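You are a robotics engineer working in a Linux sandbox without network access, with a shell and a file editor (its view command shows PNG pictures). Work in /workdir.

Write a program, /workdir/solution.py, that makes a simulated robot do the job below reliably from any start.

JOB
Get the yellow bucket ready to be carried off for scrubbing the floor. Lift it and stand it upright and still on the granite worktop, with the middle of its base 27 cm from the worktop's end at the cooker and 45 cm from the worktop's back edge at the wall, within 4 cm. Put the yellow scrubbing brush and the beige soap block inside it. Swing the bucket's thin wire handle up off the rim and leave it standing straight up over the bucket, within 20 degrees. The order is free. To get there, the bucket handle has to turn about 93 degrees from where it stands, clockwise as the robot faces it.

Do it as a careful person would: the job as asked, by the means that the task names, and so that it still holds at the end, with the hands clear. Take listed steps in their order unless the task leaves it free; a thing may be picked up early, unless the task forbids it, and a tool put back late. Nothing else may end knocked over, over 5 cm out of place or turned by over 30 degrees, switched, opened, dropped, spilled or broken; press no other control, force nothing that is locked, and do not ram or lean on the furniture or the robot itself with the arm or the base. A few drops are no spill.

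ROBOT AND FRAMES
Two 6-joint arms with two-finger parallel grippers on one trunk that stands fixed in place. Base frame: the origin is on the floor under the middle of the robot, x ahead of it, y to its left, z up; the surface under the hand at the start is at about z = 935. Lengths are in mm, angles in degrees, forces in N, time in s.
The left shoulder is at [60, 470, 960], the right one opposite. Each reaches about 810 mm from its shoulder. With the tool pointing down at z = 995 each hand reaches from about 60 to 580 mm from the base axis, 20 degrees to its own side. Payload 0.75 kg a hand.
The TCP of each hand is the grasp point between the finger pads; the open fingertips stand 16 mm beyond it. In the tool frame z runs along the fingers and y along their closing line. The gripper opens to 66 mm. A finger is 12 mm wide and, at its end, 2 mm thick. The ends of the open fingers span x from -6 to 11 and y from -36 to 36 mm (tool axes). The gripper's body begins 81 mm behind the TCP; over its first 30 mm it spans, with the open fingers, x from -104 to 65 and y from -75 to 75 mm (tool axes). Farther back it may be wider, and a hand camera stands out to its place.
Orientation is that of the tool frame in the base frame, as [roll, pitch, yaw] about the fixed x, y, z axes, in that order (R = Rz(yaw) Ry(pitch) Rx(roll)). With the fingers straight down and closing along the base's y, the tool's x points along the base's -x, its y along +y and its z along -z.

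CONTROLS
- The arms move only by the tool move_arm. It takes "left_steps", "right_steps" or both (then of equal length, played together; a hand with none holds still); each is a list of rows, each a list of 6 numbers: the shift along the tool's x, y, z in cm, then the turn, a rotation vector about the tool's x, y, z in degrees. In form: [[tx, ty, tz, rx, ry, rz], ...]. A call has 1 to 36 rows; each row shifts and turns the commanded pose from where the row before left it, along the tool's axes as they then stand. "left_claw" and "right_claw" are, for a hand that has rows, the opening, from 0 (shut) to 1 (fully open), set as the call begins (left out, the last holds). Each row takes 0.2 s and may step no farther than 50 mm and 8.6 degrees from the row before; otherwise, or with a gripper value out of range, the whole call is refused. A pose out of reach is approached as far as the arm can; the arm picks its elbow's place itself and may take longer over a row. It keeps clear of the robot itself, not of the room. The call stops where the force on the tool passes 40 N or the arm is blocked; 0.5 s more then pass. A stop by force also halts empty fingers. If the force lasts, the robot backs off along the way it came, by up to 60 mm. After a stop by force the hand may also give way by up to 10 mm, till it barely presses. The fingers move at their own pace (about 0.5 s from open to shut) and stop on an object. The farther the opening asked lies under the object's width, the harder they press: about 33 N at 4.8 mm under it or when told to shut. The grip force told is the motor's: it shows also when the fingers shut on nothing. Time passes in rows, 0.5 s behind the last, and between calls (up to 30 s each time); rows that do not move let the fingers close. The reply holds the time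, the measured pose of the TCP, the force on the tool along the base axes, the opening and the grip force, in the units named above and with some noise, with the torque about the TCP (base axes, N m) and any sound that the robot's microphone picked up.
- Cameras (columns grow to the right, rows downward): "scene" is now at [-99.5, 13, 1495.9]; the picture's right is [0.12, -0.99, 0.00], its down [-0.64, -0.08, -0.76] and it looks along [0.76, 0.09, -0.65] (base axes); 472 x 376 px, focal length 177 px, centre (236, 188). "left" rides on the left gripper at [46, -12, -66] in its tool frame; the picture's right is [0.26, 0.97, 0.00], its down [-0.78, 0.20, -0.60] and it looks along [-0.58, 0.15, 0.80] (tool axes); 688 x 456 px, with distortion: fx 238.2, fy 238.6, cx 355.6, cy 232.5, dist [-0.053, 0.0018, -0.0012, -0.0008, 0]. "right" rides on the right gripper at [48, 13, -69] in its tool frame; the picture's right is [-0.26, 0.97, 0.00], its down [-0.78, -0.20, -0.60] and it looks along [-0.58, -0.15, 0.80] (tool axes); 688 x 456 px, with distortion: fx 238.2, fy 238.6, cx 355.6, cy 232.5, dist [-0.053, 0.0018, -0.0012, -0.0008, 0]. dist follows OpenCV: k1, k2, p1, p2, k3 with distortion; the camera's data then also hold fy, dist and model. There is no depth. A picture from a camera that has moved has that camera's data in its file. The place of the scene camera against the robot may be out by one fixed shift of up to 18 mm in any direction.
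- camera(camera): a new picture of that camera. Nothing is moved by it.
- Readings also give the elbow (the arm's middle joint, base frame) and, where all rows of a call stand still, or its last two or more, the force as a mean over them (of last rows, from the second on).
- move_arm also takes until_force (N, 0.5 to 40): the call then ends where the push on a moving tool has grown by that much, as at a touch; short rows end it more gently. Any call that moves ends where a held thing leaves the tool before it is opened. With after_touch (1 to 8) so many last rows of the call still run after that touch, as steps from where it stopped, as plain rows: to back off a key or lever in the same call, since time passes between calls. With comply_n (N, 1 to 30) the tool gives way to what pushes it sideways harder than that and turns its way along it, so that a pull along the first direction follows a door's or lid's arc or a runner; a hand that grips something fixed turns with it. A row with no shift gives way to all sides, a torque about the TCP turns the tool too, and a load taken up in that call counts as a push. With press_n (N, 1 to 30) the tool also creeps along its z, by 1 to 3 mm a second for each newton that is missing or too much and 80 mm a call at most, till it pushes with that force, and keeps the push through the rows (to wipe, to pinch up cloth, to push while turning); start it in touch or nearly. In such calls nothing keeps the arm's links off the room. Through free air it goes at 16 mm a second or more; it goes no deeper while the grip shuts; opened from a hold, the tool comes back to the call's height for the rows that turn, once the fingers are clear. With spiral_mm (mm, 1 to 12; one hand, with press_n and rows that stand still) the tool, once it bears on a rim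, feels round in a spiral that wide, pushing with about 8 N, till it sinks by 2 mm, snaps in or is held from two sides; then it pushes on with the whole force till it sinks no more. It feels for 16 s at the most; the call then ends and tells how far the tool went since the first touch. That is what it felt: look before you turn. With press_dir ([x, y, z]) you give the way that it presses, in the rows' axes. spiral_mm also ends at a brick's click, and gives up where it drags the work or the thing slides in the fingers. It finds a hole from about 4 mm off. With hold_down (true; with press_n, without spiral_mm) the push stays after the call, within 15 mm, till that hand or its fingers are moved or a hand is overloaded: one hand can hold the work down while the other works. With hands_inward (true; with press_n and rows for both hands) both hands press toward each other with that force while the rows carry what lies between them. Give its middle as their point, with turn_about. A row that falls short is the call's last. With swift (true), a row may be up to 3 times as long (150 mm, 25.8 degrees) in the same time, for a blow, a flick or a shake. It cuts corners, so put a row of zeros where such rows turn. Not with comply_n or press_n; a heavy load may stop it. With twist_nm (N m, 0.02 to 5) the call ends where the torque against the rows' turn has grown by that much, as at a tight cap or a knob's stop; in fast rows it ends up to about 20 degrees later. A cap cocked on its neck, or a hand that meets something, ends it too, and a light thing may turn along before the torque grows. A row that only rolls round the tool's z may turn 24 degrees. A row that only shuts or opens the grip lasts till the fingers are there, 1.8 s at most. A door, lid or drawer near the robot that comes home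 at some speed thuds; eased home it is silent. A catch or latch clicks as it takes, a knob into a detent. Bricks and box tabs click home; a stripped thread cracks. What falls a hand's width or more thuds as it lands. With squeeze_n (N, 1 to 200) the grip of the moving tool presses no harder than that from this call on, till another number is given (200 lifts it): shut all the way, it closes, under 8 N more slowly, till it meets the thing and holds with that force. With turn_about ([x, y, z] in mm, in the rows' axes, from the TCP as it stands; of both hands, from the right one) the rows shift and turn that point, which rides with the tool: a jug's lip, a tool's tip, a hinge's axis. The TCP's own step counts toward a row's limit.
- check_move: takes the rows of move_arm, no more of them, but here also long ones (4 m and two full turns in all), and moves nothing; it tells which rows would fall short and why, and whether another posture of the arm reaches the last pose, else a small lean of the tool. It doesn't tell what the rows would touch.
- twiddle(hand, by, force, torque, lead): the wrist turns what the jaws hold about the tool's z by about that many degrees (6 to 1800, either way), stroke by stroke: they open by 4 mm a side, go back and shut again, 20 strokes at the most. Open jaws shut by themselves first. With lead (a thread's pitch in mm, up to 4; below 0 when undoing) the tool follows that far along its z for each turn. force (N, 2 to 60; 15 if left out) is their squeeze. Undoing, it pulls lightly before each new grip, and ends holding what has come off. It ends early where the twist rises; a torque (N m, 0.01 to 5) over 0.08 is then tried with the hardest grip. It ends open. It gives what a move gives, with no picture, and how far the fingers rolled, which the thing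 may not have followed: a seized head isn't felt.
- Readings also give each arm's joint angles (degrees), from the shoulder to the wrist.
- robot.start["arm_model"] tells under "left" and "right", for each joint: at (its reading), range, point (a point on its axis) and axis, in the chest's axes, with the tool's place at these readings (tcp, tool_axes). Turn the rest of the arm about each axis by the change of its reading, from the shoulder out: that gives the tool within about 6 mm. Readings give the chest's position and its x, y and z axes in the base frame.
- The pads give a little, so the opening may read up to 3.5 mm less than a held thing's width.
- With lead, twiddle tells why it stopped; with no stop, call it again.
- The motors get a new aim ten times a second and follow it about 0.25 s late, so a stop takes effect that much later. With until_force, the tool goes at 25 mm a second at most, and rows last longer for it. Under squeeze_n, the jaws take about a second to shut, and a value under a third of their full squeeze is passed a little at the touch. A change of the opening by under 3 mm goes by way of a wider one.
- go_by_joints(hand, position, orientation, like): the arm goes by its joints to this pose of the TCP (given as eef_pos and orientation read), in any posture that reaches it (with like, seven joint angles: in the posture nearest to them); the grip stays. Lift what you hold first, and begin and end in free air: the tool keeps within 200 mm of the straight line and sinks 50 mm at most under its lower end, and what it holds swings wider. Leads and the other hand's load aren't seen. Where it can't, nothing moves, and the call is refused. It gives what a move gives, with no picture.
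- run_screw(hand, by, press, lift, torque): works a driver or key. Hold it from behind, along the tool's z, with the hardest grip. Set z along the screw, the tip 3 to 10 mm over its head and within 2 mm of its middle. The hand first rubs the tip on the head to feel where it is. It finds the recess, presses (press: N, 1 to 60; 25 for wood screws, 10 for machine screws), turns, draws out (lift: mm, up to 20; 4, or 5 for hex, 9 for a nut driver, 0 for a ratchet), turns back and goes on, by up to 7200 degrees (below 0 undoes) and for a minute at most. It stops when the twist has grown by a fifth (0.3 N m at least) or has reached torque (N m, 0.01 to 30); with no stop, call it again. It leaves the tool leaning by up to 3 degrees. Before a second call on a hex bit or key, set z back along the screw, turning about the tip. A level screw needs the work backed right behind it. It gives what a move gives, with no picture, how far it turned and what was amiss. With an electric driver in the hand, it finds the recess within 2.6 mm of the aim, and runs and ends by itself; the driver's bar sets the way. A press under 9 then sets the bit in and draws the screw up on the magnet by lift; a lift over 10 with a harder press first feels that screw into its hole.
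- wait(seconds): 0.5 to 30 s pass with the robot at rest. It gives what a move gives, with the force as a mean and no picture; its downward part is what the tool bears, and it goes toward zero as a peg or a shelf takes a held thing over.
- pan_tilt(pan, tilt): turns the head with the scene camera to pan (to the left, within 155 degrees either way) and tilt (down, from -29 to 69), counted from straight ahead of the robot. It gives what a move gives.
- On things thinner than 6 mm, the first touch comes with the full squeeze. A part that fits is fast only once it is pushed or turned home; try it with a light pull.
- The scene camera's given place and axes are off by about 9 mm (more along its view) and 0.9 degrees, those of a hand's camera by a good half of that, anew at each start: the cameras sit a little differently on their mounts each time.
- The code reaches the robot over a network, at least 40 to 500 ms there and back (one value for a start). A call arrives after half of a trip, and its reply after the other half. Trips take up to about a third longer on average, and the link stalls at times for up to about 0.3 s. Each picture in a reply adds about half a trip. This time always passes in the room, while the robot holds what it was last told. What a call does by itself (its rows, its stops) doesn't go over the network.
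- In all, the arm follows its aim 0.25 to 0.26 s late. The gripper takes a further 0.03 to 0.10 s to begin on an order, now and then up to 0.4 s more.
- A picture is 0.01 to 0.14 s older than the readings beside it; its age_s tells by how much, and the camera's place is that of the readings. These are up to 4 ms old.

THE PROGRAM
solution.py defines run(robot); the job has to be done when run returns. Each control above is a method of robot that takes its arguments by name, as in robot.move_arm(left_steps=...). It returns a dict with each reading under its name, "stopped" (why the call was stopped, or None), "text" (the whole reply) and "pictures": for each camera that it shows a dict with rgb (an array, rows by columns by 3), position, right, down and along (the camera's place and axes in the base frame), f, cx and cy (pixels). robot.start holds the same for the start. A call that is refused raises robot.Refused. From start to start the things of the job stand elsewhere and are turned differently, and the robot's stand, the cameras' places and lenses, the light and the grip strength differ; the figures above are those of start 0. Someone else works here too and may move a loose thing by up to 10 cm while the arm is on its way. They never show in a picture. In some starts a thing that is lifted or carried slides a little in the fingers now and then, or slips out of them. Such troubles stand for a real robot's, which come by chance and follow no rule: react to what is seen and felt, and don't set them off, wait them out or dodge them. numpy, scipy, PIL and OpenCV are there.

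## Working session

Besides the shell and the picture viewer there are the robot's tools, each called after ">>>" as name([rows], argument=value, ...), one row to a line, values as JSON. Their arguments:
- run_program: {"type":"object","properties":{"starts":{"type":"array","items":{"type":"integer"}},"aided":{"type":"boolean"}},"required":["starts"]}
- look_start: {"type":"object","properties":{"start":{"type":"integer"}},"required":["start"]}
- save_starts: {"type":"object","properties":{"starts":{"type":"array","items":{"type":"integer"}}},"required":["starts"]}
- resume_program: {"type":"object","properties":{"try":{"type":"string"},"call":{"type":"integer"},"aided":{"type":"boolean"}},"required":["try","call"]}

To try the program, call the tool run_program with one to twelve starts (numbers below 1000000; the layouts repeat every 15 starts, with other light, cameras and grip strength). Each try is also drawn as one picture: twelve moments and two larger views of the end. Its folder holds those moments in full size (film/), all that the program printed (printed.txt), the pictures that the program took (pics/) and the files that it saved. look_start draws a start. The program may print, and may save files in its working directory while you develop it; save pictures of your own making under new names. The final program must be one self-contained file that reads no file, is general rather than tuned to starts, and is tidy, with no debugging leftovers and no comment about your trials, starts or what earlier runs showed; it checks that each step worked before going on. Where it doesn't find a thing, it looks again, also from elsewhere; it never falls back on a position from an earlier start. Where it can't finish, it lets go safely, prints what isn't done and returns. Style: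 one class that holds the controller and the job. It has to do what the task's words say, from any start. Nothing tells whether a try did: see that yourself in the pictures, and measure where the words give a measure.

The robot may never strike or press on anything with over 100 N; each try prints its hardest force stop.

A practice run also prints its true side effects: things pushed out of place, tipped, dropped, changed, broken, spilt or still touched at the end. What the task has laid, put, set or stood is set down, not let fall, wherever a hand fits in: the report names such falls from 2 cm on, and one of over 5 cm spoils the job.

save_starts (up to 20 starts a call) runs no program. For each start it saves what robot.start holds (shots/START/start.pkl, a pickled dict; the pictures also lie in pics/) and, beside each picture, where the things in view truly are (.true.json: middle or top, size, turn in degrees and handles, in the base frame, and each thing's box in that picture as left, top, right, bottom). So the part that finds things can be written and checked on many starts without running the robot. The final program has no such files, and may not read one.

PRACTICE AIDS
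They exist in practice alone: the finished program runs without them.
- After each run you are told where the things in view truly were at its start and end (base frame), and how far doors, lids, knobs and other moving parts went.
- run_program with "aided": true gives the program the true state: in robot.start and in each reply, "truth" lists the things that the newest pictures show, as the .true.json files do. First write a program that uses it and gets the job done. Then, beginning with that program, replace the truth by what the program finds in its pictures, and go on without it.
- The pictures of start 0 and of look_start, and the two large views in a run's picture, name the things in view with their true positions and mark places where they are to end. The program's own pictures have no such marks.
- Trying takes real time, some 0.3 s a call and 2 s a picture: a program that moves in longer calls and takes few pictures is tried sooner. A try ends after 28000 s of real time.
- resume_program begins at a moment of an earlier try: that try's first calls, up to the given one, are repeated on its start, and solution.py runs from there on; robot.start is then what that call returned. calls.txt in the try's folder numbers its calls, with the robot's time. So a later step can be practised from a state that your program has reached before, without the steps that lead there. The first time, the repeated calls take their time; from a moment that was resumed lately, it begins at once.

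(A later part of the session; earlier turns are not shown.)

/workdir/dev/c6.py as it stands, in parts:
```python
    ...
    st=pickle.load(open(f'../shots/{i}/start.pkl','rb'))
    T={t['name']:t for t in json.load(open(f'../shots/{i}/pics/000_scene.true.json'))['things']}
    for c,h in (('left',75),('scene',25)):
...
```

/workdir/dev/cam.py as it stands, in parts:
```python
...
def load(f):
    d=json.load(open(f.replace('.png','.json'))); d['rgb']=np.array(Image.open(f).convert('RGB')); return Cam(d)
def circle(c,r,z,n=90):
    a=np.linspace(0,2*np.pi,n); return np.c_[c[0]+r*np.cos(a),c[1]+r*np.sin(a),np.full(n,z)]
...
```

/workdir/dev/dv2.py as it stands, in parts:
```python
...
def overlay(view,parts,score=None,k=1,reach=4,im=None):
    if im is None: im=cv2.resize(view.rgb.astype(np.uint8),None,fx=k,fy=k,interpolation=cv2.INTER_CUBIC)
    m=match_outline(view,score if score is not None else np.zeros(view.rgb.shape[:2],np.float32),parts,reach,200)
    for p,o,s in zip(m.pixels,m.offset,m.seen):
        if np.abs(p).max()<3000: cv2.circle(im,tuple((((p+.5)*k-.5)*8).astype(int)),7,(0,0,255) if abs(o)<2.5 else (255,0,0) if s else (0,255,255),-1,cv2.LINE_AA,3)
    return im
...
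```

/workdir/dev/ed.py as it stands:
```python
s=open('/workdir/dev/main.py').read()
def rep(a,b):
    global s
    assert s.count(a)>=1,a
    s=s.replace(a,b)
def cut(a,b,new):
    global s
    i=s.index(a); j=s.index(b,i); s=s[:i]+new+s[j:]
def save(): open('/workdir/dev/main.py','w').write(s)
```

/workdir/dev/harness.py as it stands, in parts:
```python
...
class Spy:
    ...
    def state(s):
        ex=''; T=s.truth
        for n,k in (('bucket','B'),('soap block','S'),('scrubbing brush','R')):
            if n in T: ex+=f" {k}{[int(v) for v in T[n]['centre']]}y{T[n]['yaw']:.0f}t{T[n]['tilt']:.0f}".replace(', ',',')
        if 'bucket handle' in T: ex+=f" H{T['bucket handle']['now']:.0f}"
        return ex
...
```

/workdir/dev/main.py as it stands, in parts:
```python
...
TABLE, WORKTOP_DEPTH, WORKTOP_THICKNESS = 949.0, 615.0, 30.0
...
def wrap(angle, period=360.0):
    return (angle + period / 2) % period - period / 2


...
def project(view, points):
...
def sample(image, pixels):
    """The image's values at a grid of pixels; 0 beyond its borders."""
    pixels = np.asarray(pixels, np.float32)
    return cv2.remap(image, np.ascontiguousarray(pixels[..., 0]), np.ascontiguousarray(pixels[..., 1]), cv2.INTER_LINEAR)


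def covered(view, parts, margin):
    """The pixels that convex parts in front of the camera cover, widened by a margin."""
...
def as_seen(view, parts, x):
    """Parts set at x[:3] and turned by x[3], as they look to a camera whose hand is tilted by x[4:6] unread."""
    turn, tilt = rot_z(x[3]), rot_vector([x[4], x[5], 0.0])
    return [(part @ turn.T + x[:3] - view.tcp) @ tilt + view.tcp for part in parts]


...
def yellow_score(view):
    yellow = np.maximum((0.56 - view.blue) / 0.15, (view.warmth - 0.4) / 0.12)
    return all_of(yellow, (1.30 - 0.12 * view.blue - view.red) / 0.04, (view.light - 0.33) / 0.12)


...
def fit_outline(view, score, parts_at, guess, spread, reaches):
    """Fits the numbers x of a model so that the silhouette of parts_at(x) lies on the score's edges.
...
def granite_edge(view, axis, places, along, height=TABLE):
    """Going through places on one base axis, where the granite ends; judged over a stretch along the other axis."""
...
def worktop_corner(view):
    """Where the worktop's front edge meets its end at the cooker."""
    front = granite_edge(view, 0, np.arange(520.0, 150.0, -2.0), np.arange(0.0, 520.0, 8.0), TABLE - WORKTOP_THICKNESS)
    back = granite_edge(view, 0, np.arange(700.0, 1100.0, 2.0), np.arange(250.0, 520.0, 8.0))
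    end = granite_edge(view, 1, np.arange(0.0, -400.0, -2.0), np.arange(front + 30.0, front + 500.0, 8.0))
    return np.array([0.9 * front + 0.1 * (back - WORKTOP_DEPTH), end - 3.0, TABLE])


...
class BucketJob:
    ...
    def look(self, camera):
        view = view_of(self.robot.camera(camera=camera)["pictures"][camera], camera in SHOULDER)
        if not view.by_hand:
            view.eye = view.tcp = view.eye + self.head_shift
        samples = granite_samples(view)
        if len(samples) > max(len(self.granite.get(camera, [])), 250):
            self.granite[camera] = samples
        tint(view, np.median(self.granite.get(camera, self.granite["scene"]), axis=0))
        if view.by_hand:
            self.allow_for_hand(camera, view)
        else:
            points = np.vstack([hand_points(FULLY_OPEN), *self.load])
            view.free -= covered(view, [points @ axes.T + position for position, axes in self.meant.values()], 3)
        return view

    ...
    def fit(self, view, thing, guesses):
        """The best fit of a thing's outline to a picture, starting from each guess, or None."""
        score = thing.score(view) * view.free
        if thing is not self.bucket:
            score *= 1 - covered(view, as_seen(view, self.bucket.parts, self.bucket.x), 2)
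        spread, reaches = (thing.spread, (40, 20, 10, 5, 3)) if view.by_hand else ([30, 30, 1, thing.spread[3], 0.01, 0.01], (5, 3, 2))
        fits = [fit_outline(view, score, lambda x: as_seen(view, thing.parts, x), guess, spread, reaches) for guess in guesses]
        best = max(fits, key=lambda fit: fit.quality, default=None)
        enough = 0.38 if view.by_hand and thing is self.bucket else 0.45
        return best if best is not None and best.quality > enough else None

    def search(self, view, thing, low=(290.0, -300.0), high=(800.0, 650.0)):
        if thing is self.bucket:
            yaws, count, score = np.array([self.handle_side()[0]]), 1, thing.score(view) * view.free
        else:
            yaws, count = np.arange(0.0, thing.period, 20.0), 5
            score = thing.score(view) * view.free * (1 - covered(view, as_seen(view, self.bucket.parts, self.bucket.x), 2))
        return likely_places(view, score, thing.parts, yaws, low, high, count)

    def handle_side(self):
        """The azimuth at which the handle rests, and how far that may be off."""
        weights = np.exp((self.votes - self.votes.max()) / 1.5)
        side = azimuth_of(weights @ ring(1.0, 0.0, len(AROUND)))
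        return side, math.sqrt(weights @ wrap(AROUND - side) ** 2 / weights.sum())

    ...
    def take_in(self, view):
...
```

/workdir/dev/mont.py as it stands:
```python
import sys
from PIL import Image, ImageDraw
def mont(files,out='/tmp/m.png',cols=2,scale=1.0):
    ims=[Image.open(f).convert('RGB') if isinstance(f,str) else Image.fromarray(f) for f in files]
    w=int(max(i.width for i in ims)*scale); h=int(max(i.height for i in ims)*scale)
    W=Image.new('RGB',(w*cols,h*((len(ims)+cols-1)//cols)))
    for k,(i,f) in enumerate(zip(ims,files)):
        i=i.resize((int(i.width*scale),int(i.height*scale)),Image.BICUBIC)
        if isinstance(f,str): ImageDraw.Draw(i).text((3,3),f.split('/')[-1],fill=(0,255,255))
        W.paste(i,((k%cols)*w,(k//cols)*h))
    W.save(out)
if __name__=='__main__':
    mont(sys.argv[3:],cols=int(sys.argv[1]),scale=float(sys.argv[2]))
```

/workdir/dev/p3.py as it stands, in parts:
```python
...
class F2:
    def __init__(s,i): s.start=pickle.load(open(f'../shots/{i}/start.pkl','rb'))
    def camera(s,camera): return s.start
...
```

```bash
cd /workdir/dev && export OMP_NUM_THREADS=1; cat > sv.py <<'E'
exec(open('dv2.py').read())
class F2:
    def __init__(s,i): s.start=pickle.load(open(f'../shots/{i}/start.pkl','rb'))
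    def camera(s,camera): return s.start
class J(BucketJob):
    def fit(s,v,t,g):
        r=super().fit(v,t,g); s.q[t.name]=r.quality if r else 0; return r
G={0:(500,50),2:(500,50),3:(500,50),4:(500,50),5:(500,50),8:(500,50),9:(500,50),1:(450,50),10:(450,50),13:(450,50),6:(450,0),11:(450,0),7:(450,100),12:(450,100),14:(500,100)}
for i in range(int(sys.argv[1]),int(sys.argv[2])):
    d=json.load(open(f'../shots/{i}/pics/000_scene.true.json')); d=d if isinstance(d,list) else d['things']; T={t['name']:t for t in d}
    j=J(F2(i)); j.q={}
    try:
        j.look('scene'); v=j.look('left'); j.take_in(j.look('scene'))
    except Exception as e: print(i,'FAIL',repr(e)); continue
    eb=j.bucket.x[:2]-T['bucket']['centre'][:2]; hs=j.handle_side()
    f=lambda t,n,p: 'None' if t.x is None else f"{np.linalg.norm(t.x[:2]-T[n]['centre'][:2]):.0f}/{wrap(t.x[3]-T[n]['yaw'],p):.0f}"
    print(i,i%15,'n',len(j.granite['scene']),len(j.granite.get('left',[])),'B',eb.round(),'goal-B',(j.goal[:2]-G[i%15]-eb).round(),f"h {wrap(hs[0]-T['bucket']['yaw']+90):.0f}/{hs[1]:.0f}",'S',f(j.soap,'soap block',180),'R',f(j.brush,'scrubbing brush',360),' '.join(f"{q:.2f}" for q in j.q.values()),f"m{j.mount['left'].quality:.2f}")
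E
python sv.py 2000 2060 | sed 's/\.\([] ]\)/\1/g; s/  */ /g'
```

```text
2000 5 n 2224 1095 B [-3 0] goal-B [-11 -1] h -1/9 S 7/0 R 17/-1 0.89 0.90 0.96 m0.68
2001 6 n 2635 1744 B [-12 -6] goal-B [2 1] h -5/27 S 9/3 R 9/-2 0.87 0.95 0.97 m0.62
2002 7 n 1738 1026 B [-10 -8] goal-B [-13 -1] h 5/31 S 20/-2 R 34/-2 0.86 0.95 0.94 m0.64
2003 8 n 2707 1423 B [2 1] goal-B [8 2] h 9/27 S 19/-1 R 25/-2 0.87 0.98 0.91 m0.68
2004 9 n 2559 1331 B [0 6] goal-B [15 -1] h -3/7 S 18/-1 R 18/1 0.82 0.96 0.97 m0.66
2005 10 n 2348 1196 B [-29 9] goal-B [-2 4] h 1/17 S 24/2 R 43/-0 0.66 0.91 0.90 m0.67
2006 11 n 2421 1449 B [-14 7] goal-B [ 0 -2] h 2/6 S 8/-1 R 10/-0 0.86 0.97 0.94 m0.73
2007 12 n 2186 1206 B [-9 -3] goal-B [ 1 -0] h -1/9 S 9/5 R 7/-171 0.88 0.92 0.74 m0.66
2008 13 n 2416 1365 B [-4 8] goal-B [-1 1] h 1/6 S 3/-1 R 4/-1 0.93 0.96 0.74 m0.67
2009 14 n 2118 1228 B [-23 9] goal-B [-2 0] h -8/28 S 17/-0 R 33/1 0.86 0.93 0.93 m0.67
2010 0 n 2413 1304 B [-14 -6] goal-B [12 -1] h 1/7 S 11/3 R 12/2 0.87 0.96 0.65 m0.68
2011 1 n 2544 1343 B [-31 -3] goal-B [7 2] h 1/6 S 20/-0 R 31/1 0.86 0.96 0.96 m0.65
2012 2 n 2286 1589 B [-22 5] goal-B [8 4] h 2/8 S 11/-1 R 20/-1 0.89 0.94 0.64 m0.65
2013 3 n 2575 1614 B [-9 12] goal-B [-10 -1] h -18/28 S 13/-1 R 22/1 0.88 0.90 0.95 m0.62
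2014 4 n 2684 1667 B [-15 6] goal-B [ 1 -3] h 1/27 S 10/1 R 11/-0 0.83 0.97 0.95 m0.68
2015 5 n 2132 1021 B [-13 2] goal-B [-3 -3] h -4/8 S 10/-1 R 15/-1 0.90 0.92 0.97 m0.70
2016 6 n 2254 1333 B [-27 18] goal-B [ 5 -1] h -0/29 S 17/3 R 21/176 0.89 0.92 0.93 m0.67
2017 FAIL Trouble('the bucket is not to be seen')
2018 8 n 2478 1355 B [-26 1] goal-B [12 0] h 6/29 S 23/-2 R 26/-3 0.94 0.96 0.65 m0.67
2019 9 n 2486 1736 B [-10 14] goal-B [0 3] h -1/7 S 5/2 R 16/3 0.71 0.94 0.93 m0.68
2020 10 n 2251 1336 B [-19 -1] goal-B [-12 -4] h 1/13 S 19/0 R 23/0 0.87 0.84 0.97 m0.68
2021 11 n 2589 1734 B [8 4] goal-B [-5 -1] h 2/6 S 12/-1 R 9/0 0.81 0.98 0.96 m0.67
2022 12 n 1966 1007 B [-13 11] goal-B [-1 0] h 0/10 S 9/6 R 14/7 0.88 0.84 0.67 m0.66
2023 13 n 2312 1522 B [-24 -11] goal-B [-2 -0] h 0/9 S 23/-4 R 26/1 0.89 0.92 0.89 m0.71
2024 14 n 2088 1397 B [-30 1] goal-B [5 2] h -9/29 S 20/-1 R 33/-1 0.89 0.93 0.93 m0.65
2025 0 n 2230 1555 B [-8 3] goal-B [ 4 -4] h 1/14 S 14/3 R 17/5 0.91 0.94 0.63 m0.66
2026 1 n 2730 1559 B [-17 19] goal-B [-4 2] h 1/5 S 12/5 R 21/6 0.69 0.92 0.87 m0.67
2027 2 n 2604 1518 B [-6 14] goal-B [3 3] h 2/7 S 15/1 R 14/5 0.87 0.97 0.60 m0.67
2028 3 n 2580 1397 B [-14 7] goal-B [ 0 -0] h -14/28 S 6/-0 R 19/-0 0.94 0.93 0.96 m0.64
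2029 4 n 2745 1884 B [ 3 21] goal-B [-5 2] h 4/27 S 21/2 R 21/1 0.89 0.97 0.94 m0.69
2030 5 n 2319 1131 B [-0 1] goal-B [-0 -2] h -1/8 S 11/-1 R 15/-1 0.78 0.96 0.94 m0.67
2031 6 n 2631 1876 B [-17 7] goal-B [-2 -0] h -2/27 S 11/1 R 14/-1 0.90 0.96 0.95 m0.61
2032 7 n 1690 1064 B [-16 3] goal-B [-5 -2] h 8/31 S 13/-5 R 13/0 0.73 0.94 0.95 m0.67
2033 8 n 2628 1269 B [ 12 -14] goal-B [ 7 -5] h 6/27 S 17/-0 R 18/-5 0.86 0.97 0.74 m0.65
2034 9 n 2647 1504 B [ 8 -5] goal-B [-4 0] h -2/7 S 12/-0 R 12/1 0.88 0.97 0.96 m0.70
2035 10 n 2553 1163 B [ 2 15] goal-B [-10 -0] h 1/13 S 14/2 R 16/1 0.93 0.97 0.94 m0.67
2036 11 n 2600 1589 B [-1 10] goal-B [-7 -1] h 1/5 S 3/-2 R 2/1 0.86 0.95 0.93 m0.68
2037 12 n 1861 1153 B [ 3 22] goal-B [ 0 -1] h -2/9 S 9/6 R 10/13 0.84 0.72 0.70 m0.68
2038 13 n 2448 1353 B [-3 -2] goal-B [-1 1] h 0/8 S 6/-1 R 8/-0 0.94 0.96 0.77 m0.70
2039 14 n 2064 1260 B [-23 15] goal-B [-1 0] h -6/27 S 17/-2 R 25/1 0.94 0.90 0.95 m0.67
2040 0 n 2099 1617 B [-24 -0] goal-B [ 9 -3] h 1/8 S 27/5 R 30/1 0.87 0.93 0.64 m0.67
2041 1 n 2673 1716 B [-20 -6] goal-B [3 1] h 0/5 S 16/0 R 27/2 0.89 0.96 0.94 m0.65
2042 2 n 2268 1562 B [-13 7] goal-B [13 2] h 2/7 S 9/-1 R 11/0 0.87 0.93 0.66 m0.66
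2043 3 n 2630 1623 B [-20 3] goal-B [-2 2] h -14/28 S 12/0 R 24/1 0.89 0.97 0.89 m0.69
2044 4 n 2561 1647 B [-41 -9] goal-B [18 6] h -0/28 S 41/2 R 56/-1 0.71 0.95 0.93 m0.68
2045 5 n 2100 1038 B [-22 18] goal-B [22 5] h 0/10 S 19/-2 R 16/-2 0.91 0.89 0.97 m0.67
2046 6 n 2665 1308 B [-10 4] goal-B [-10 -3] h -3/27 S 12/2 R 14/-1 0.86 0.97 0.95 m0.69
2047 7 n 1630 1316 B [-35 -3] goal-B [1 6] h 5/32 S 31/-2 R 49/-0 0.67 0.95 0.95 m0.68
2048 8 n 2390 1467 B [-15 15] goal-B [1 6] h 6/27 S 10/1 R 17/-6 0.87 0.97 0.79 m0.67
2049 9 n 2510 1554 B [-18 1] goal-B [3 0] h -2/7 S 11/1 R 18/2 0.88 0.97 0.97 m0.68
2050 10 n 2414 1214 B [-7 -2] goal-B [-3 3] h 1/18 S 12/-0 R 19/180 0.88 0.93 0.94 m0.69
2051 11 n 2524 1598 B [-12 14] goal-B [-2 1] h 2/6 S 11/-2 R 11/1 0.85 0.97 0.96 m0.69
2052 12 n 2408 1322 B [ 8 -6] goal-B [1 1] h -5/8 S 19/2 R 20/-0 0.87 0.92 0.71 m0.68
2053 13 n 2443 1372 B [-7 -1] goal-B [0 4] h 1/6 S 9/-1 R 12/-2 0.84 0.95 0.80 m0.68
2054 14 n 1974 1378 B [-17 5] goal-B [17 0] h -11/28 S 12/-3 R 22/0 0.91 0.77 0.91 m0.67
2055 0 n 2527 1516 B [-16 -8] goal-B [-0 1] h -0/7 S 26/5 R 30/-1 0.92 0.96 0.63 m0.66
2056 FAIL Trouble('the bucket is not to be seen')
2057 2 n 2450 1678 B [-4 21] goal-B [25 6] h 3/6 S 26/2 R 25/-1 0.89 0.93 0.63 m0.64
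2058 3 n 2694 1423 B [-14 -0] goal-B [-11 -3] h -15/28 S 13/1 R 25/0 0.91 0.97 0.94 m0.68
2059 4 n 2429 1488 B [-21 0] goal-B [18 1] h -5/30 S 24/4 R 41/1 0.86 0.87 0.95 m0.70
```

```bash
cd /workdir/dev && export OMP_NUM_THREADS=1; cat > sv2.py <<'E'
exec(open('dv2.py').read())
class F2:
    def __init__(s,i): s.start=pickle.load(open(f'../shots/{i}/start.pkl','rb'))
    def camera(s,camera): return s.start
ims=[]
for i in map(int,sys.argv[1:]):
    d=json.load(open(f'../shots/{i}/pics/000_scene.true.json')); d=d if isinstance(d,list) else d['things']; T={t['name']:t for t in d}
    j=BucketJob(F2(i)); v=j.look('scene'); sc=yellow_score(v)*v.free
    g=j.search(v,j.bucket); print(i,np.median(j.granite['scene'],0),T['bucket']['centre'],g)
    f=fit_outline(v,sc,lambda x:as_seen(v,j.bucket.parts,x),g[0],[30,30,1,5,.01,.01],(5,3,2)); print(f)
    im=overlay(v,as_seen(v,j.bucket.parts,f.x),sc,4); l,t,r,b=T['bucket']['box']; cx,cy=(l+r)//2,(t+b)//2
    s=cv2.resize(((sc+1)*127).astype(np.uint8),None,fx=4,fy=4,interpolation=cv2.INTER_NEAREST)
    cr=lambda a:a[4*cy-220:4*cy+220,4*cx-220:4*cx+220]
    ims.append(np.vstack([cr(im),np.dstack([cr(s)]*3)]))
    print('rgb',v.rgb[cy+15,cx],'light',v.light[cy+15,cx].round(2),'red %.2f blue %.2f'%(v.red[cy+15,cx],v.blue[cy+15,cx]))
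Image.fromarray(np.hstack(ims)).save('/tmp/m.png')
E
python sv2.py 2017 2056 2005
```

```text
2017 [172.  153.5 110.6] [381.0, -35.0, 1055.0] [array([ 330. ,  -10. ,  949. , -118.4,    0. ,    0. ])]
namespace(x=array([ 344.8,  -13.8,  948.8, -120.4,    0. ,   -0. ]), quality=np.float64(0.3998075055937563))
rgb [230. 187.  47.] light 1.25 red 1.09 blue 0.36
2056 [142.1 127.3  85.1] [543.0, -84.0, 1055.0] [array([ 580. , -100. ,  949. , -118.4,    0. ,    0. ])]
namespace(x=array([ 572.9, -100.8,  949.2, -118.8,   -0. ,    0. ]), quality=np.float64(0.3932258866412648))
rgb [192. 160.  35.] light 1.28 red 1.08 blue 0.34
2005 [134.4 125.2  96.2] [479.0, -55.0, 1055.0] [array([ 440. ,  -50. ,  949. , -118.4,    0. ,    0. ])]
namespace(x=array([ 450.4,  -46.4,  948.3, -117.9,   -0. ,   -0. ]), quality=np.float64(0.6619260485833222))
rgb [202. 167.  50.] light 1.37 red 1.11 blue 0.40
```

View /tmp/m.png

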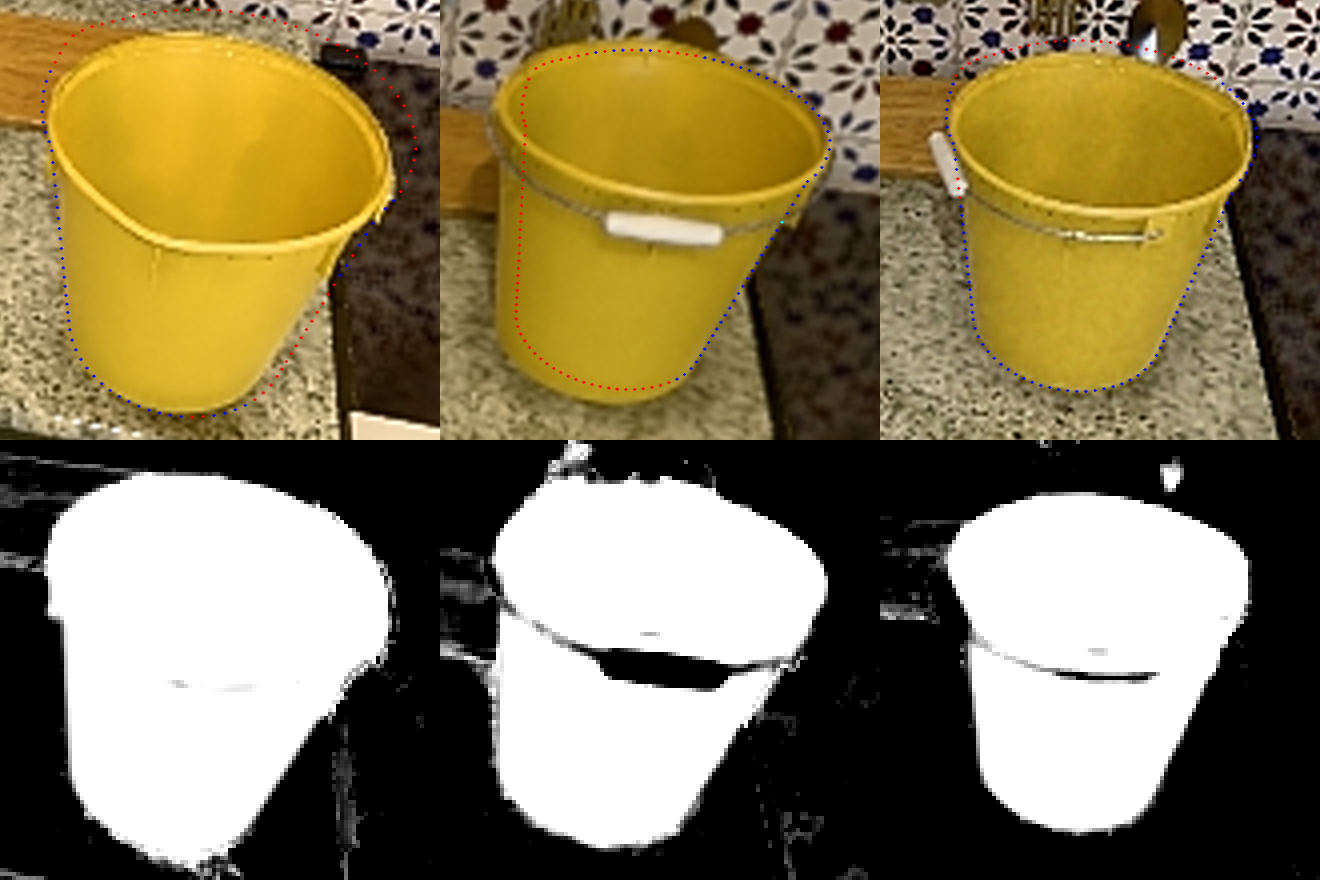

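```bash
cd /workdir/dev && export OMP_NUM_THREADS=1; python - <<'E'
exec(open('ed.py').read())
rep('''        spread, reaches = (thing.spread, (40, 20, 10, 5, 3)) if view.by_hand else ([30, 30, 1, thing.spread[3], 0.01, 0.01], (5, 3, 2))
''','''        if view.by_hand:
            spread, reaches = thing.spread, (40, 20, 10, 5, 3)
        else:
            spread = [30, 30, 1, thing.spread[3], 0.01, 0.01]
            reaches = (16, 10, 5, 3, 2) if thing is self.bucket else (5, 3, 2)
''')
save()
E
python sv.py 2000 2060 | sed 's/\.\([] ]\)/\1/g; s/  */ /g' > /tmp/sv.txt; awk '{print $1,$2,$6,$7,$8,$9,$10,$11,$12,$13,$14,$15,$16,$17,$18,$19,$20,$21}' /tmp/sv.txt | cut -c1-90 | grep -E "^(2005|2017|2019|2026|2030|2032|2044|2045|2047|2056|2057|2054|2059) "; python - <<'E'
import re,numpy as np
L=open('/tmp/sv.txt').read().splitlines()
q=np.array([[float(x) for x in l.split()[-4:-1]] for l in L if 'FAIL' not in l]); print(len(q),q.min(0))
g=np.array([[float(x) for x in re.search(r'goal-B \[ ?(\S+) (\S+)\]',l).groups()] for l in L if 'FAIL' not in l]); print(g.mean(0),g.std(0),np.abs(g).max(0))
E
```

```text
2005 10 B [-29 9] goal-B [-2 4] h 1/17 S 24/2 R 43/-0 0.66 0.91 0.90 m0.67
2017 FAIL not to be seen')            
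2019 9 B [-10 13] goal-B [0 4] h -1/7 S 5/2 R 16/3 0.70 0.94 0.93 m0.68
2026 1 B [-17 19] goal-B [-4 2] h 1/5 S 12/5 R 21/6 0.68 0.92 0.87 m0.67
2030 5 B [-0 1] goal-B [-0 -2] h -1/8 S 11/-1 R 15/-1 0.78 0.96 0.94 m0.67
2032 7 B [-16 3] goal-B [-6 -2] h 8/31 S 13/-5 R 13/0 0.72 0.94 0.95 m0.67
2044 4 B [-41 -9] goal-B [17 6] h -1/28 S 41/2 R 56/-1 0.71 0.95 0.93 m0.68
2045 5 B [-22 18] goal-B [22 5] h 0/10 S 19/-2 R 16/-2 0.91 0.89 0.97 m0.67
2047 7 B [-35 -3] goal-B [1 6] h 6/33 S 31/-2 R 49/-0 0.68 0.95 0.95 m0.68
2054 14 B [-17 5] goal-B [17 0] h -10/28 S 12/-3 R 22/0 0.91 0.77 0.91 m0.67
2056 1 B [ 3 -3] goal-B [13 -8] h 3/5 S 11/-2 R 9/179 0.58 0.83 0.93
2057 2 B [-4 21] goal-B [25 6] h 3/6 S 26/2 R 25/-1 0.89 0.93 0.63 m0.64
2059 4 B [-21 0] goal-B [18 1] h -5/30 S 24/4 R 41/1 0.86 0.87 0.95 m0.70
59 [0.58 0.72 0.6 ]
[1.76271186 0.40677966] [8.39357903 2.81713067] [25.  8.]
```

```bash
cd /workdir/dev && export OMP_NUM_THREADS=1; cat > sv3.py <<'E'
exec(open('dv2.py').read())
class F2:
    def __init__(s,i): s.start=pickle.load(open(f'../shots/{i}/start.pkl','rb'))
    def camera(s,camera): return s.start
G={0:(500,50),2:(500,50),3:(500,50),4:(500,50),5:(500,50),8:(500,50),9:(500,50),1:(450,50),10:(450,50),13:(450,50),6:(450,0),11:(450,0),7:(450,100),12:(450,100),14:(500,100)}
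R=[]
for i in [*range(15),*range(2000,2060)]:
    d=json.load(open(f'../shots/{i}/pics/000_scene.true.json')); d=d if isinstance(d,list) else d['things']; T={t['name']:t for t in d}
    j=BucketJob(F2(i)); v=j.look('scene'); sc=yellow_score(v)*v.free; g=j.search(v,j.bucket)[0]; g[3]=T['bucket']['yaw']-90
    f=fit_outline(v,sc,lambda x:as_seen(v,j.bucket.parts,x),g,[40,40,25,5,.01,.01],(16,10,5,3,2))
    dz=f.x[2]-TABLE; row=[i,f.quality,dz,*(f.x[:2]-T['bucket']['centre'][:2])]
    for k in (0,.5,1):
        j.head_shift=np.array([0,0,-k*dz]); v=j.look('scene'); sc=yellow_score(v)*v.free
        e=v.eye; x=f.x.copy(); x[2]-=k*dz; x[:3]=e+(x[:3]-e)*(e[2]-TABLE-100)/(e[2]-x[2]-100)+[0,0,0]; 
        c=f.x[:3]+[0,0,100-k*dz]; c=e+(c-e)*(e[2]-TABLE-100)/(e[2]-c[2]); x=np.r_[c[:2],TABLE,f.x[3:]]
        v.free*=1-covered(v,as_seen(v,j.bucket.parts,x),2)
        try: goal=worktop_corner(v)[:2]+[165,270]
        except Trouble: goal=np.array([np.nan]*2)
        eb=x[:2]-T['bucket']['centre'][:2]; row+=[*eb,*(goal-G[i%15]-eb)]
    R.append(row)
R=np.array(R); np.set_printoptions(precision=1,threshold=9999)
print('q',R[:,1].min().round(2),np.sort(R[:,1])[:6]*100,'dz',R[:,2].mean(),R[:,2].std())
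for k in range(3): a=R[:,5+4*k:9+4*k]; print(k,'mean',np.nanmean(a,0),'sd',np.nanstd(a,0),'max',np.nanmax(np.abs(a),0),np.isnan(a).sum())
R[:,1]*=100; print(R[np.argsort(-np.abs(R[:,2]))[:8]].round())
print(R[np.argsort(-np.abs(R[:,15]))[:5]].round())
E
python sv3.py
```

```text
q 0.83 [83.4 84.8 85.7 85.8 85.8 85.9] dz -2.4821212370510297 9.54668733816129
0 mean [-12.7   4.9   2.    0.2] sd [13.1  8.3  8.5  2.9] max [47.9 25.4 26.3 11.6] 0
1 mean [-11.2   4.7   1.6  -0. ] sd [10.   8.   7.9  2.2] max [37.8 24.1 24.7  8.9] 0
2 mean [-9.8  4.6  1.1 -0.1] sd [10.1  7.9  8.   1.8] max [32.3 22.8 23.   6.2] 0
[[2017.   89.  -34.  -14.   23.  -47.   25.    8.   12.  -30.   24.    3.    9.  -14.   23.   -2.    6.]
 [2056.   88.   26.  -22.    2.   17.   -5.   -2.   -6.   -2.   -1.    8.   -4.  -22.    2.   16.   -1.]
 [2026.   91.  -21.    3.   16.  -25.   20.    5.    1.  -11.   18.   -2.   -1.    3.   16.   -7.   -3.]
 [2005.   96.  -20.  -12.    5.  -37.    8.    6.    5.  -24.    7.    1.    2.  -12.    5.   -4.   -0.]
 [  14.   92.  -19.    3.    6.  -21.   10.    3.    3.   -9.    8.   -0.    1.    3.    6.   -5.   -1.]
 [   5.   93.  -18.   -8.   14.  -31.   16.   12.    7.  -20.   15.    7.    4.   -8.   14.    5.    3.]
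 [2032.   89.   17.  -32.    4.  -15.    2.   -6.   -1.  -24.    3.   -3.   -0.  -32.    4.   -1.    3.]
 [2019.   91.  -16.    5.    9.  -15.   12.    5.    5.   -5.   11.    2.    2.    5.    9.   -1.   -0.]]
[[2057.   92.   -6.    2.   20.   -6.   21.   26.    6.   -2.   21.   25.    6.    2.   20.   23.    5.]
 [2045.   90.   -4.  -18.   17.  -23.   18.   23.    5.  -21.   17.   21.    4.  -18.   17.   20.    4.]
 [2004.   89.   13.  -12.    8.    5.    6.   10.   -1.   -3.    7.   14.   -0.  -12.    8.   17.    1.]
 [2056.   88.   26.  -22.    2.   17.   -5.   -2.   -6.   -2.   -1.    8.   -4.  -22.    2.   16.   -1.]
 [2044.   93.  -16.  -28.  -12.  -48.   -7.   24.    2.  -38.   -9.   19.    2.  -28.  -12.   16.    1.]]
```

```bash
cd /workdir/dev && export OMP_NUM_THREADS=1; cat > sv4.py <<'E'
exec(open('dv2.py').read())
class F2:
    def __init__(s,i): s.start=pickle.load(open(f'../shots/{i}/start.pkl','rb'))
    def camera(s,camera): return s.start
G={0:(500,50),2:(500,50),3:(500,50),4:(500,50),5:(500,50),8:(500,50),9:(500,50),1:(450,50),10:(450,50),13:(450,50),6:(450,0),11:(450,0),7:(450,100),12:(450,100),14:(500,100)}
R=[]
for i in [*range(15),*range(2000,2060)]:
    d=json.load(open(f'../shots/{i}/pics/000_scene.true.json')); d=d if isinstance(d,list) else d['things']; T={t['name']:t for t in d}
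    j=BucketJob(F2(i)); v=j.look('scene'); sc=yellow_score(v)*v.free; g=j.search(v,j.bucket)[0]; g[3]=T['bucket']['yaw']-90
    f=fit_outline(v,sc,lambda x:as_seen(v,j.bucket.parts,x),g,[40,40,25,5,.01,.01],(16,10,5,3,2))
    dz=f.x[2]-TABLE; j.head_shift=np.array([0,0,-dz]); v=j.look('scene'); x=np.r_[f.x[:2],TABLE,f.x[3:]]
    v.free*=1-covered(v,as_seen(v,j.bucket.parts,x),2); eb=x[:2]-T['bucket']['centre'][:2]; gx,gy=G[i%15]; end=gy-270
    def E(*a):
        try: return granite_edge(v,*a)
        except Trouble: return np.nan
    fr=np.arange(520.,150,-2); row=[i]
    for a,b in ((0,520),(end+30,end+510),(end+30,end+300),(end+150,end+400),(end+400,end+700)): row.append(E(0,fr,np.arange(a,b,8.),TABLE-30)+165-gx-eb[0])
    row.append(E(0,np.arange(700.,1100,2),np.arange(250.,520,8))-450-gx-eb[0]); R.append(row)
R=np.array(R); print(np.nanmean(R[:,1:],0),np.nanstd(R[:,1:],0),np.nanmax(np.abs(R[:,1:]),0),np.isnan(R).sum(0)); print(np.corrcoef(R[:,[1,2,3,6]].T)*100)
print(R[np.argsort(-np.abs(R[:,1]))[:6]].round())
E
python sv4.py
```

```text
[  1.2   4.8   5.1 -16.2  -0.6   0.5] [ 8.4 11.2 17.3 36.3  7.  12.1] [22.7 22.9 74.1 92.  22.7 30. ] [0 0 0 0 0 0 0]
[[100.   64.4  22.6  25.7]
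 [ 64.4 100.   52.2   6.2]
 [ 22.6  52.2 100.    7.6]
 [ 25.7   6.2   7.6 100. ]]
[[2057.   23.   23.   21.   23.   23.   26.]
 [2045.   21.   19.   17.   21.   21.   14.]
 [2044.   19.   21.   21.   21.    5.  -10.]
 [2059.   18.   20.   22.   22.   12.  -13.]
 [2054.   18.   20.   22.   22.   14.   -9.]
 [2024.   17.   19.  -73.   21.    3.   -6.]]
```

```bash
cd /workdir/dev && export OMP_NUM_THREADS=1; cat > sv5.py <<'E'
exec(open('dv2.py').read())
class F2:
    def __init__(s,i): s.start=pickle.load(open(f'../shots/{i}/start.pkl','rb'))
    def camera(s,camera): return s.start
G={0:(500,50),2:(500,50),3:(500,50),4:(500,50),5:(500,50),8:(500,50),9:(500,50),1:(450,50),10:(450,50),13:(450,50),6:(450,0),11:(450,0),7:(450,100),12:(450,100),14:(500,100)}
ims=[]
for i in map(int,sys.argv[1:]):
    d=json.load(open(f'../shots/{i}/pics/000_scene.true.json')); d=d if isinstance(d,list) else d['things']; T={t['name']:t for t in d}
    j=BucketJob(F2(i)); v=j.look('scene'); sc=yellow_score(v)*v.free; g=j.search(v,j.bucket)[0]; g[3]=T['bucket']['yaw']-90
    f=fit_outline(v,sc,lambda x:as_seen(v,j.bucket.parts,x),g,[40,40,25,5,.01,.01],(16,10,5,3,2))
    j.head_shift=np.array([*T['bucket']['centre'][:2],TABLE])-f.x[:3]; v=j.look('scene'); gx,gy=G[i%15]
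    im=cv2.resize(v.rgb.astype(np.uint8),None,fx=4,fy=4,interpolation=cv2.INTER_CUBIC)
    pts=[(x,y,z) for y in range(gy-270,700,30) for x,z in ((gx-165,TABLE),(gx-165,TABLE-30),(gx+450,TABLE))]+[(x,gy-270,TABLE) for x in range(gx-165,gx+450,30)]
    for p in project(v,pts): cv2.circle(im,tuple(((p+.5)*4).astype(int)),2,(255,0,0),-1)
    ims.append(im[560:1040,300:1500])
Image.fromarray(np.vstack(ims)).save('/tmp/m.png')
E
python sv5.py 2057 2044
```

```text
(no output)
```

View /tmp/m.png

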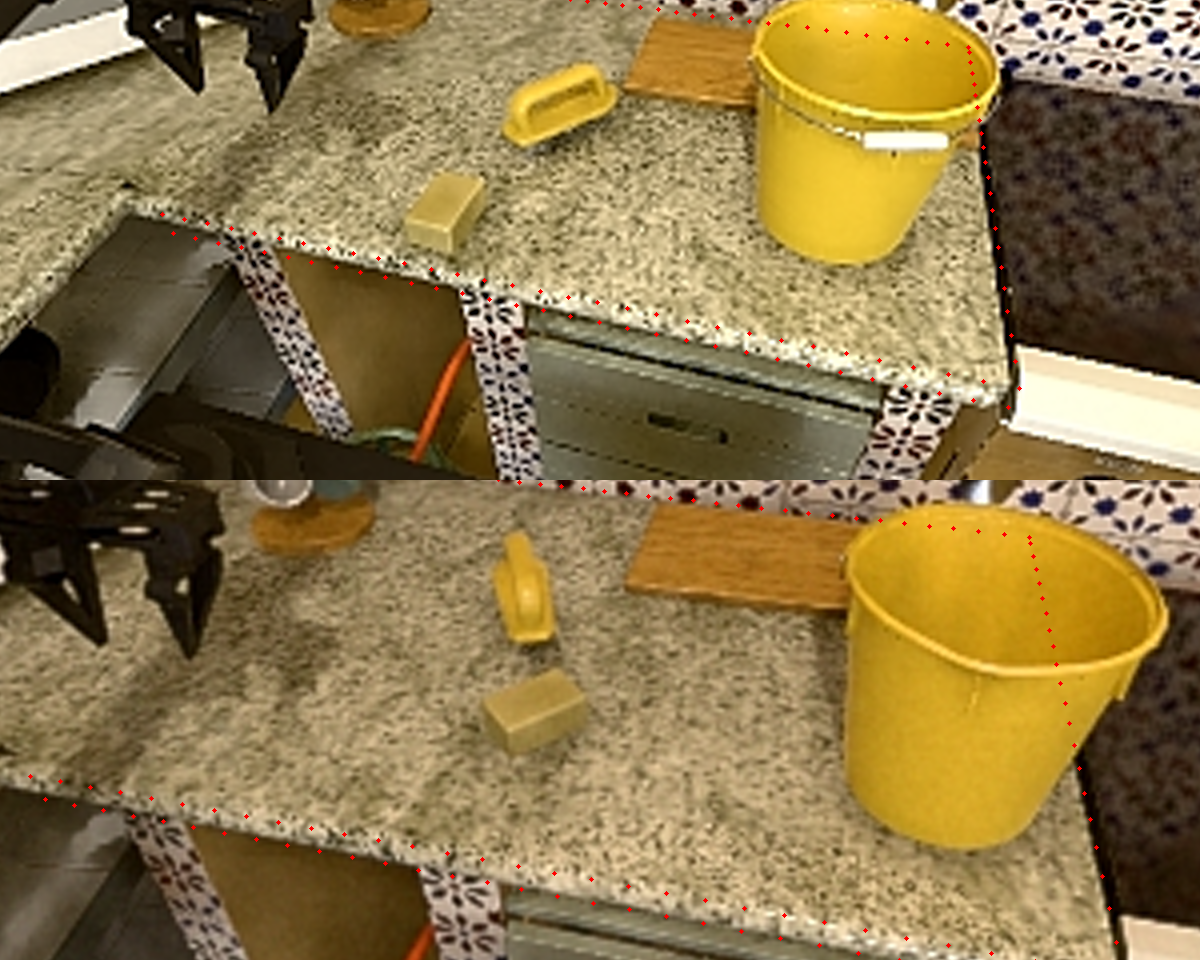

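```bash
cd /workdir/dev && export OMP_NUM_THREADS=1; cat > sv6.py <<'E'
exec(open('dv2.py').read())
class F2:
    def __init__(s,i): s.start=pickle.load(open(f'../shots/{i}/start.pkl','rb'))
    def camera(s,camera): return s.start
G={0:(500,50),2:(500,50),3:(500,50),4:(500,50),5:(500,50),8:(500,50),9:(500,50),1:(450,50),10:(450,50),13:(450,50),6:(450,0),11:(450,0),7:(450,100),12:(450,100),14:(500,100)}
V={}
for i in [*range(15),*range(2000,2060)]:
    d=json.load(open(f'../shots/{i}/pics/000_scene.true.json')); d=d if isinstance(d,list) else d['things']; T={t['name']:t for t in d}
    j=BucketJob(F2(i)); v=j.look('scene'); sc=yellow_score(v)*v.free; g=j.search(v,j.bucket)[0]; g[3]=T['bucket']['yaw']-90
    f=fit_outline(v,sc,lambda x:as_seen(v,j.bucket.parts,x),g,[40,40,25,5,.01,.01],(16,10,5,3,2))
    j.head_shift=np.array([*T['bucket']['centre'][:2],TABLE])-f.x[:3]; v=j.look('scene')
    v.free*=1-covered(v,as_seen(v,j.bucket.parts,np.r_[f.x[:3]+j.head_shift,f.x[3:]]),2); V[i]=(v,G[i%15])
pickle.dump(V,open('/tmp/V.pkl','wb'))
ims=[]
for i in (2057,2045,2044,2059,2054,2024,2002,2000,2013,2020,2035,2046,2016,2047,2031,2050):
    v,(gx,gy)=V[i]; y,x=np.meshgrid(np.arange(gy+520,gy-290,-1.4),np.arange(gx-165+60,gx-165-50,-1.)); p=project(v,np.dstack([x,y,np.full_like(x,TABLE-30)]))
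    im=sample(v.rgb,p).astype(np.uint8); im[60,::12]=(255,0,0); im[-2:]=255; cv2.putText(im,str(i),(2,14),0,.5,(255,0,0)); ims.append(im)
Image.fromarray(np.hstack([np.vstack(ims[:8]),np.vstack(ims[8:])])).save('/tmp/m.png')
E
python sv6.py
```

```text
(no output)
```

View /tmp/m.png

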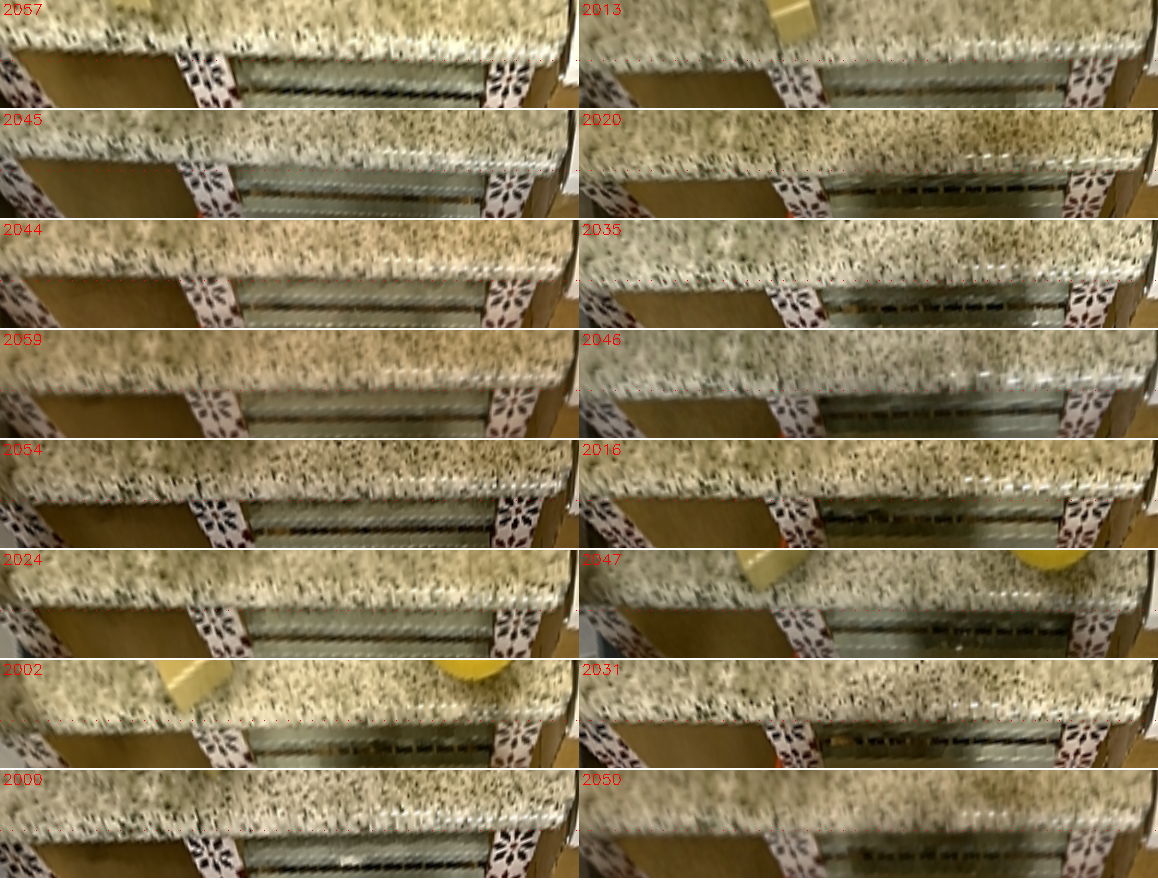

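```bash
cd /workdir/dev && export OMP_NUM_THREADS=1; cat > sv7.py <<'E'
exec(open('dv2.py').read())
V=pickle.load(open('/tmp/V.pkl','rb'))
def front_edge(view, near, y0, w=8, lo=-240, hi=400, log=True):
    x, y = np.meshgrid(np.arange(near + 50, near - 50, -1.0), y0 + np.arange(lo, hi, 4.))
    best = []; L=np.log(view.light) if log else np.minimum(view.light,1.0)
    for skew in np.arange(-0.05, 0.051, 0.005):
        pixels = project(view, np.dstack([x + skew*(y - y0), y, np.full_like(x,TABLE-30)]))
        seen = sample(view.free, pixels)
        profile = (sample(L, pixels) * seen).sum(0) / np.maximum(seen.sum(0),4)
        step = np.convolve(profile, np.r_[-np.ones(w), 0, np.ones(w)]/w, 'valid')
        best.append((step.max(), x[0, w + np.argmax(step)],skew))
    return max(best)
for kw in (dict(),dict(w=12),dict(w=12,log=False),dict(w=16,log=False),dict(w=12,hi=480,log=False)):
    R=[]
    for i,(v,(gx,gy)) in V.items():
        c=worktop_corner(v); s,x,sk=front_edge(v,c[0],c[1]+270,**kw); R.append((i,c[0]+165-gx,x+165-gx,s*100,sk*100,c[1]+270-gy))
    R=np.array(R); print(kw,R[:,1:].mean(0),R[:,1:].std(0),np.abs(R[:,1:]).max(0),R[:,3].min())
print(R[np.argsort(-np.abs(R[:,2]-R[:,2].mean()))[:5]])
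E
python sv7.py
```

```text
{} [ 1.1  0.8 48.5 -0.5 -0.1] [8.1 2.7 8.3 1.1 1.8] [23.3 12.9 72.2  3.   5. ] 33.80993085447699
{'w': 12} [ 1.1  1.1 54.3 -0.4 -0.1] [8.1 2.7 7.6 1.2 1.8] [23.3  8.9 77.7  3.5  5. ] 40.337292244657874
{'w': 12, 'log': False} [ 1.1 -0.2 28.6 -0.2 -0.1] [8.1 3.9 4.4 1.3 1.8] [23.3 18.9 41.6  4.5  5. ] 19.290766616662335
{'w': 16, 'log': False} [ 1.1 -0.6 29.7  0.  -0.1] [8.1 4.5 4.4 1.3 1.8] [23.3 19.7 39.6  5.   5. ] 19.62532252073288
{'w': 12, 'hi': 480, 'log': False} [ 1.1 -0.2 29.8 -0.1 -0.1] [8.1 3.8 4.2 1.3 1.8] [23.3 18.9 42.6  4.5  5. ] 21.022830903530128
[[2009.    -3.9  -18.9   23.4    4.    -1. ]
 [2042.    12.7  -17.3   22.3    4.5    1. ]
 [2051.    -4.9   -7.9   26.2    1.5   -1. ]
 [   1.     6.3    6.3   31.6    1.     1. ]
 [  13.     7.9    5.9   30.2    1.5    1. ]]
```

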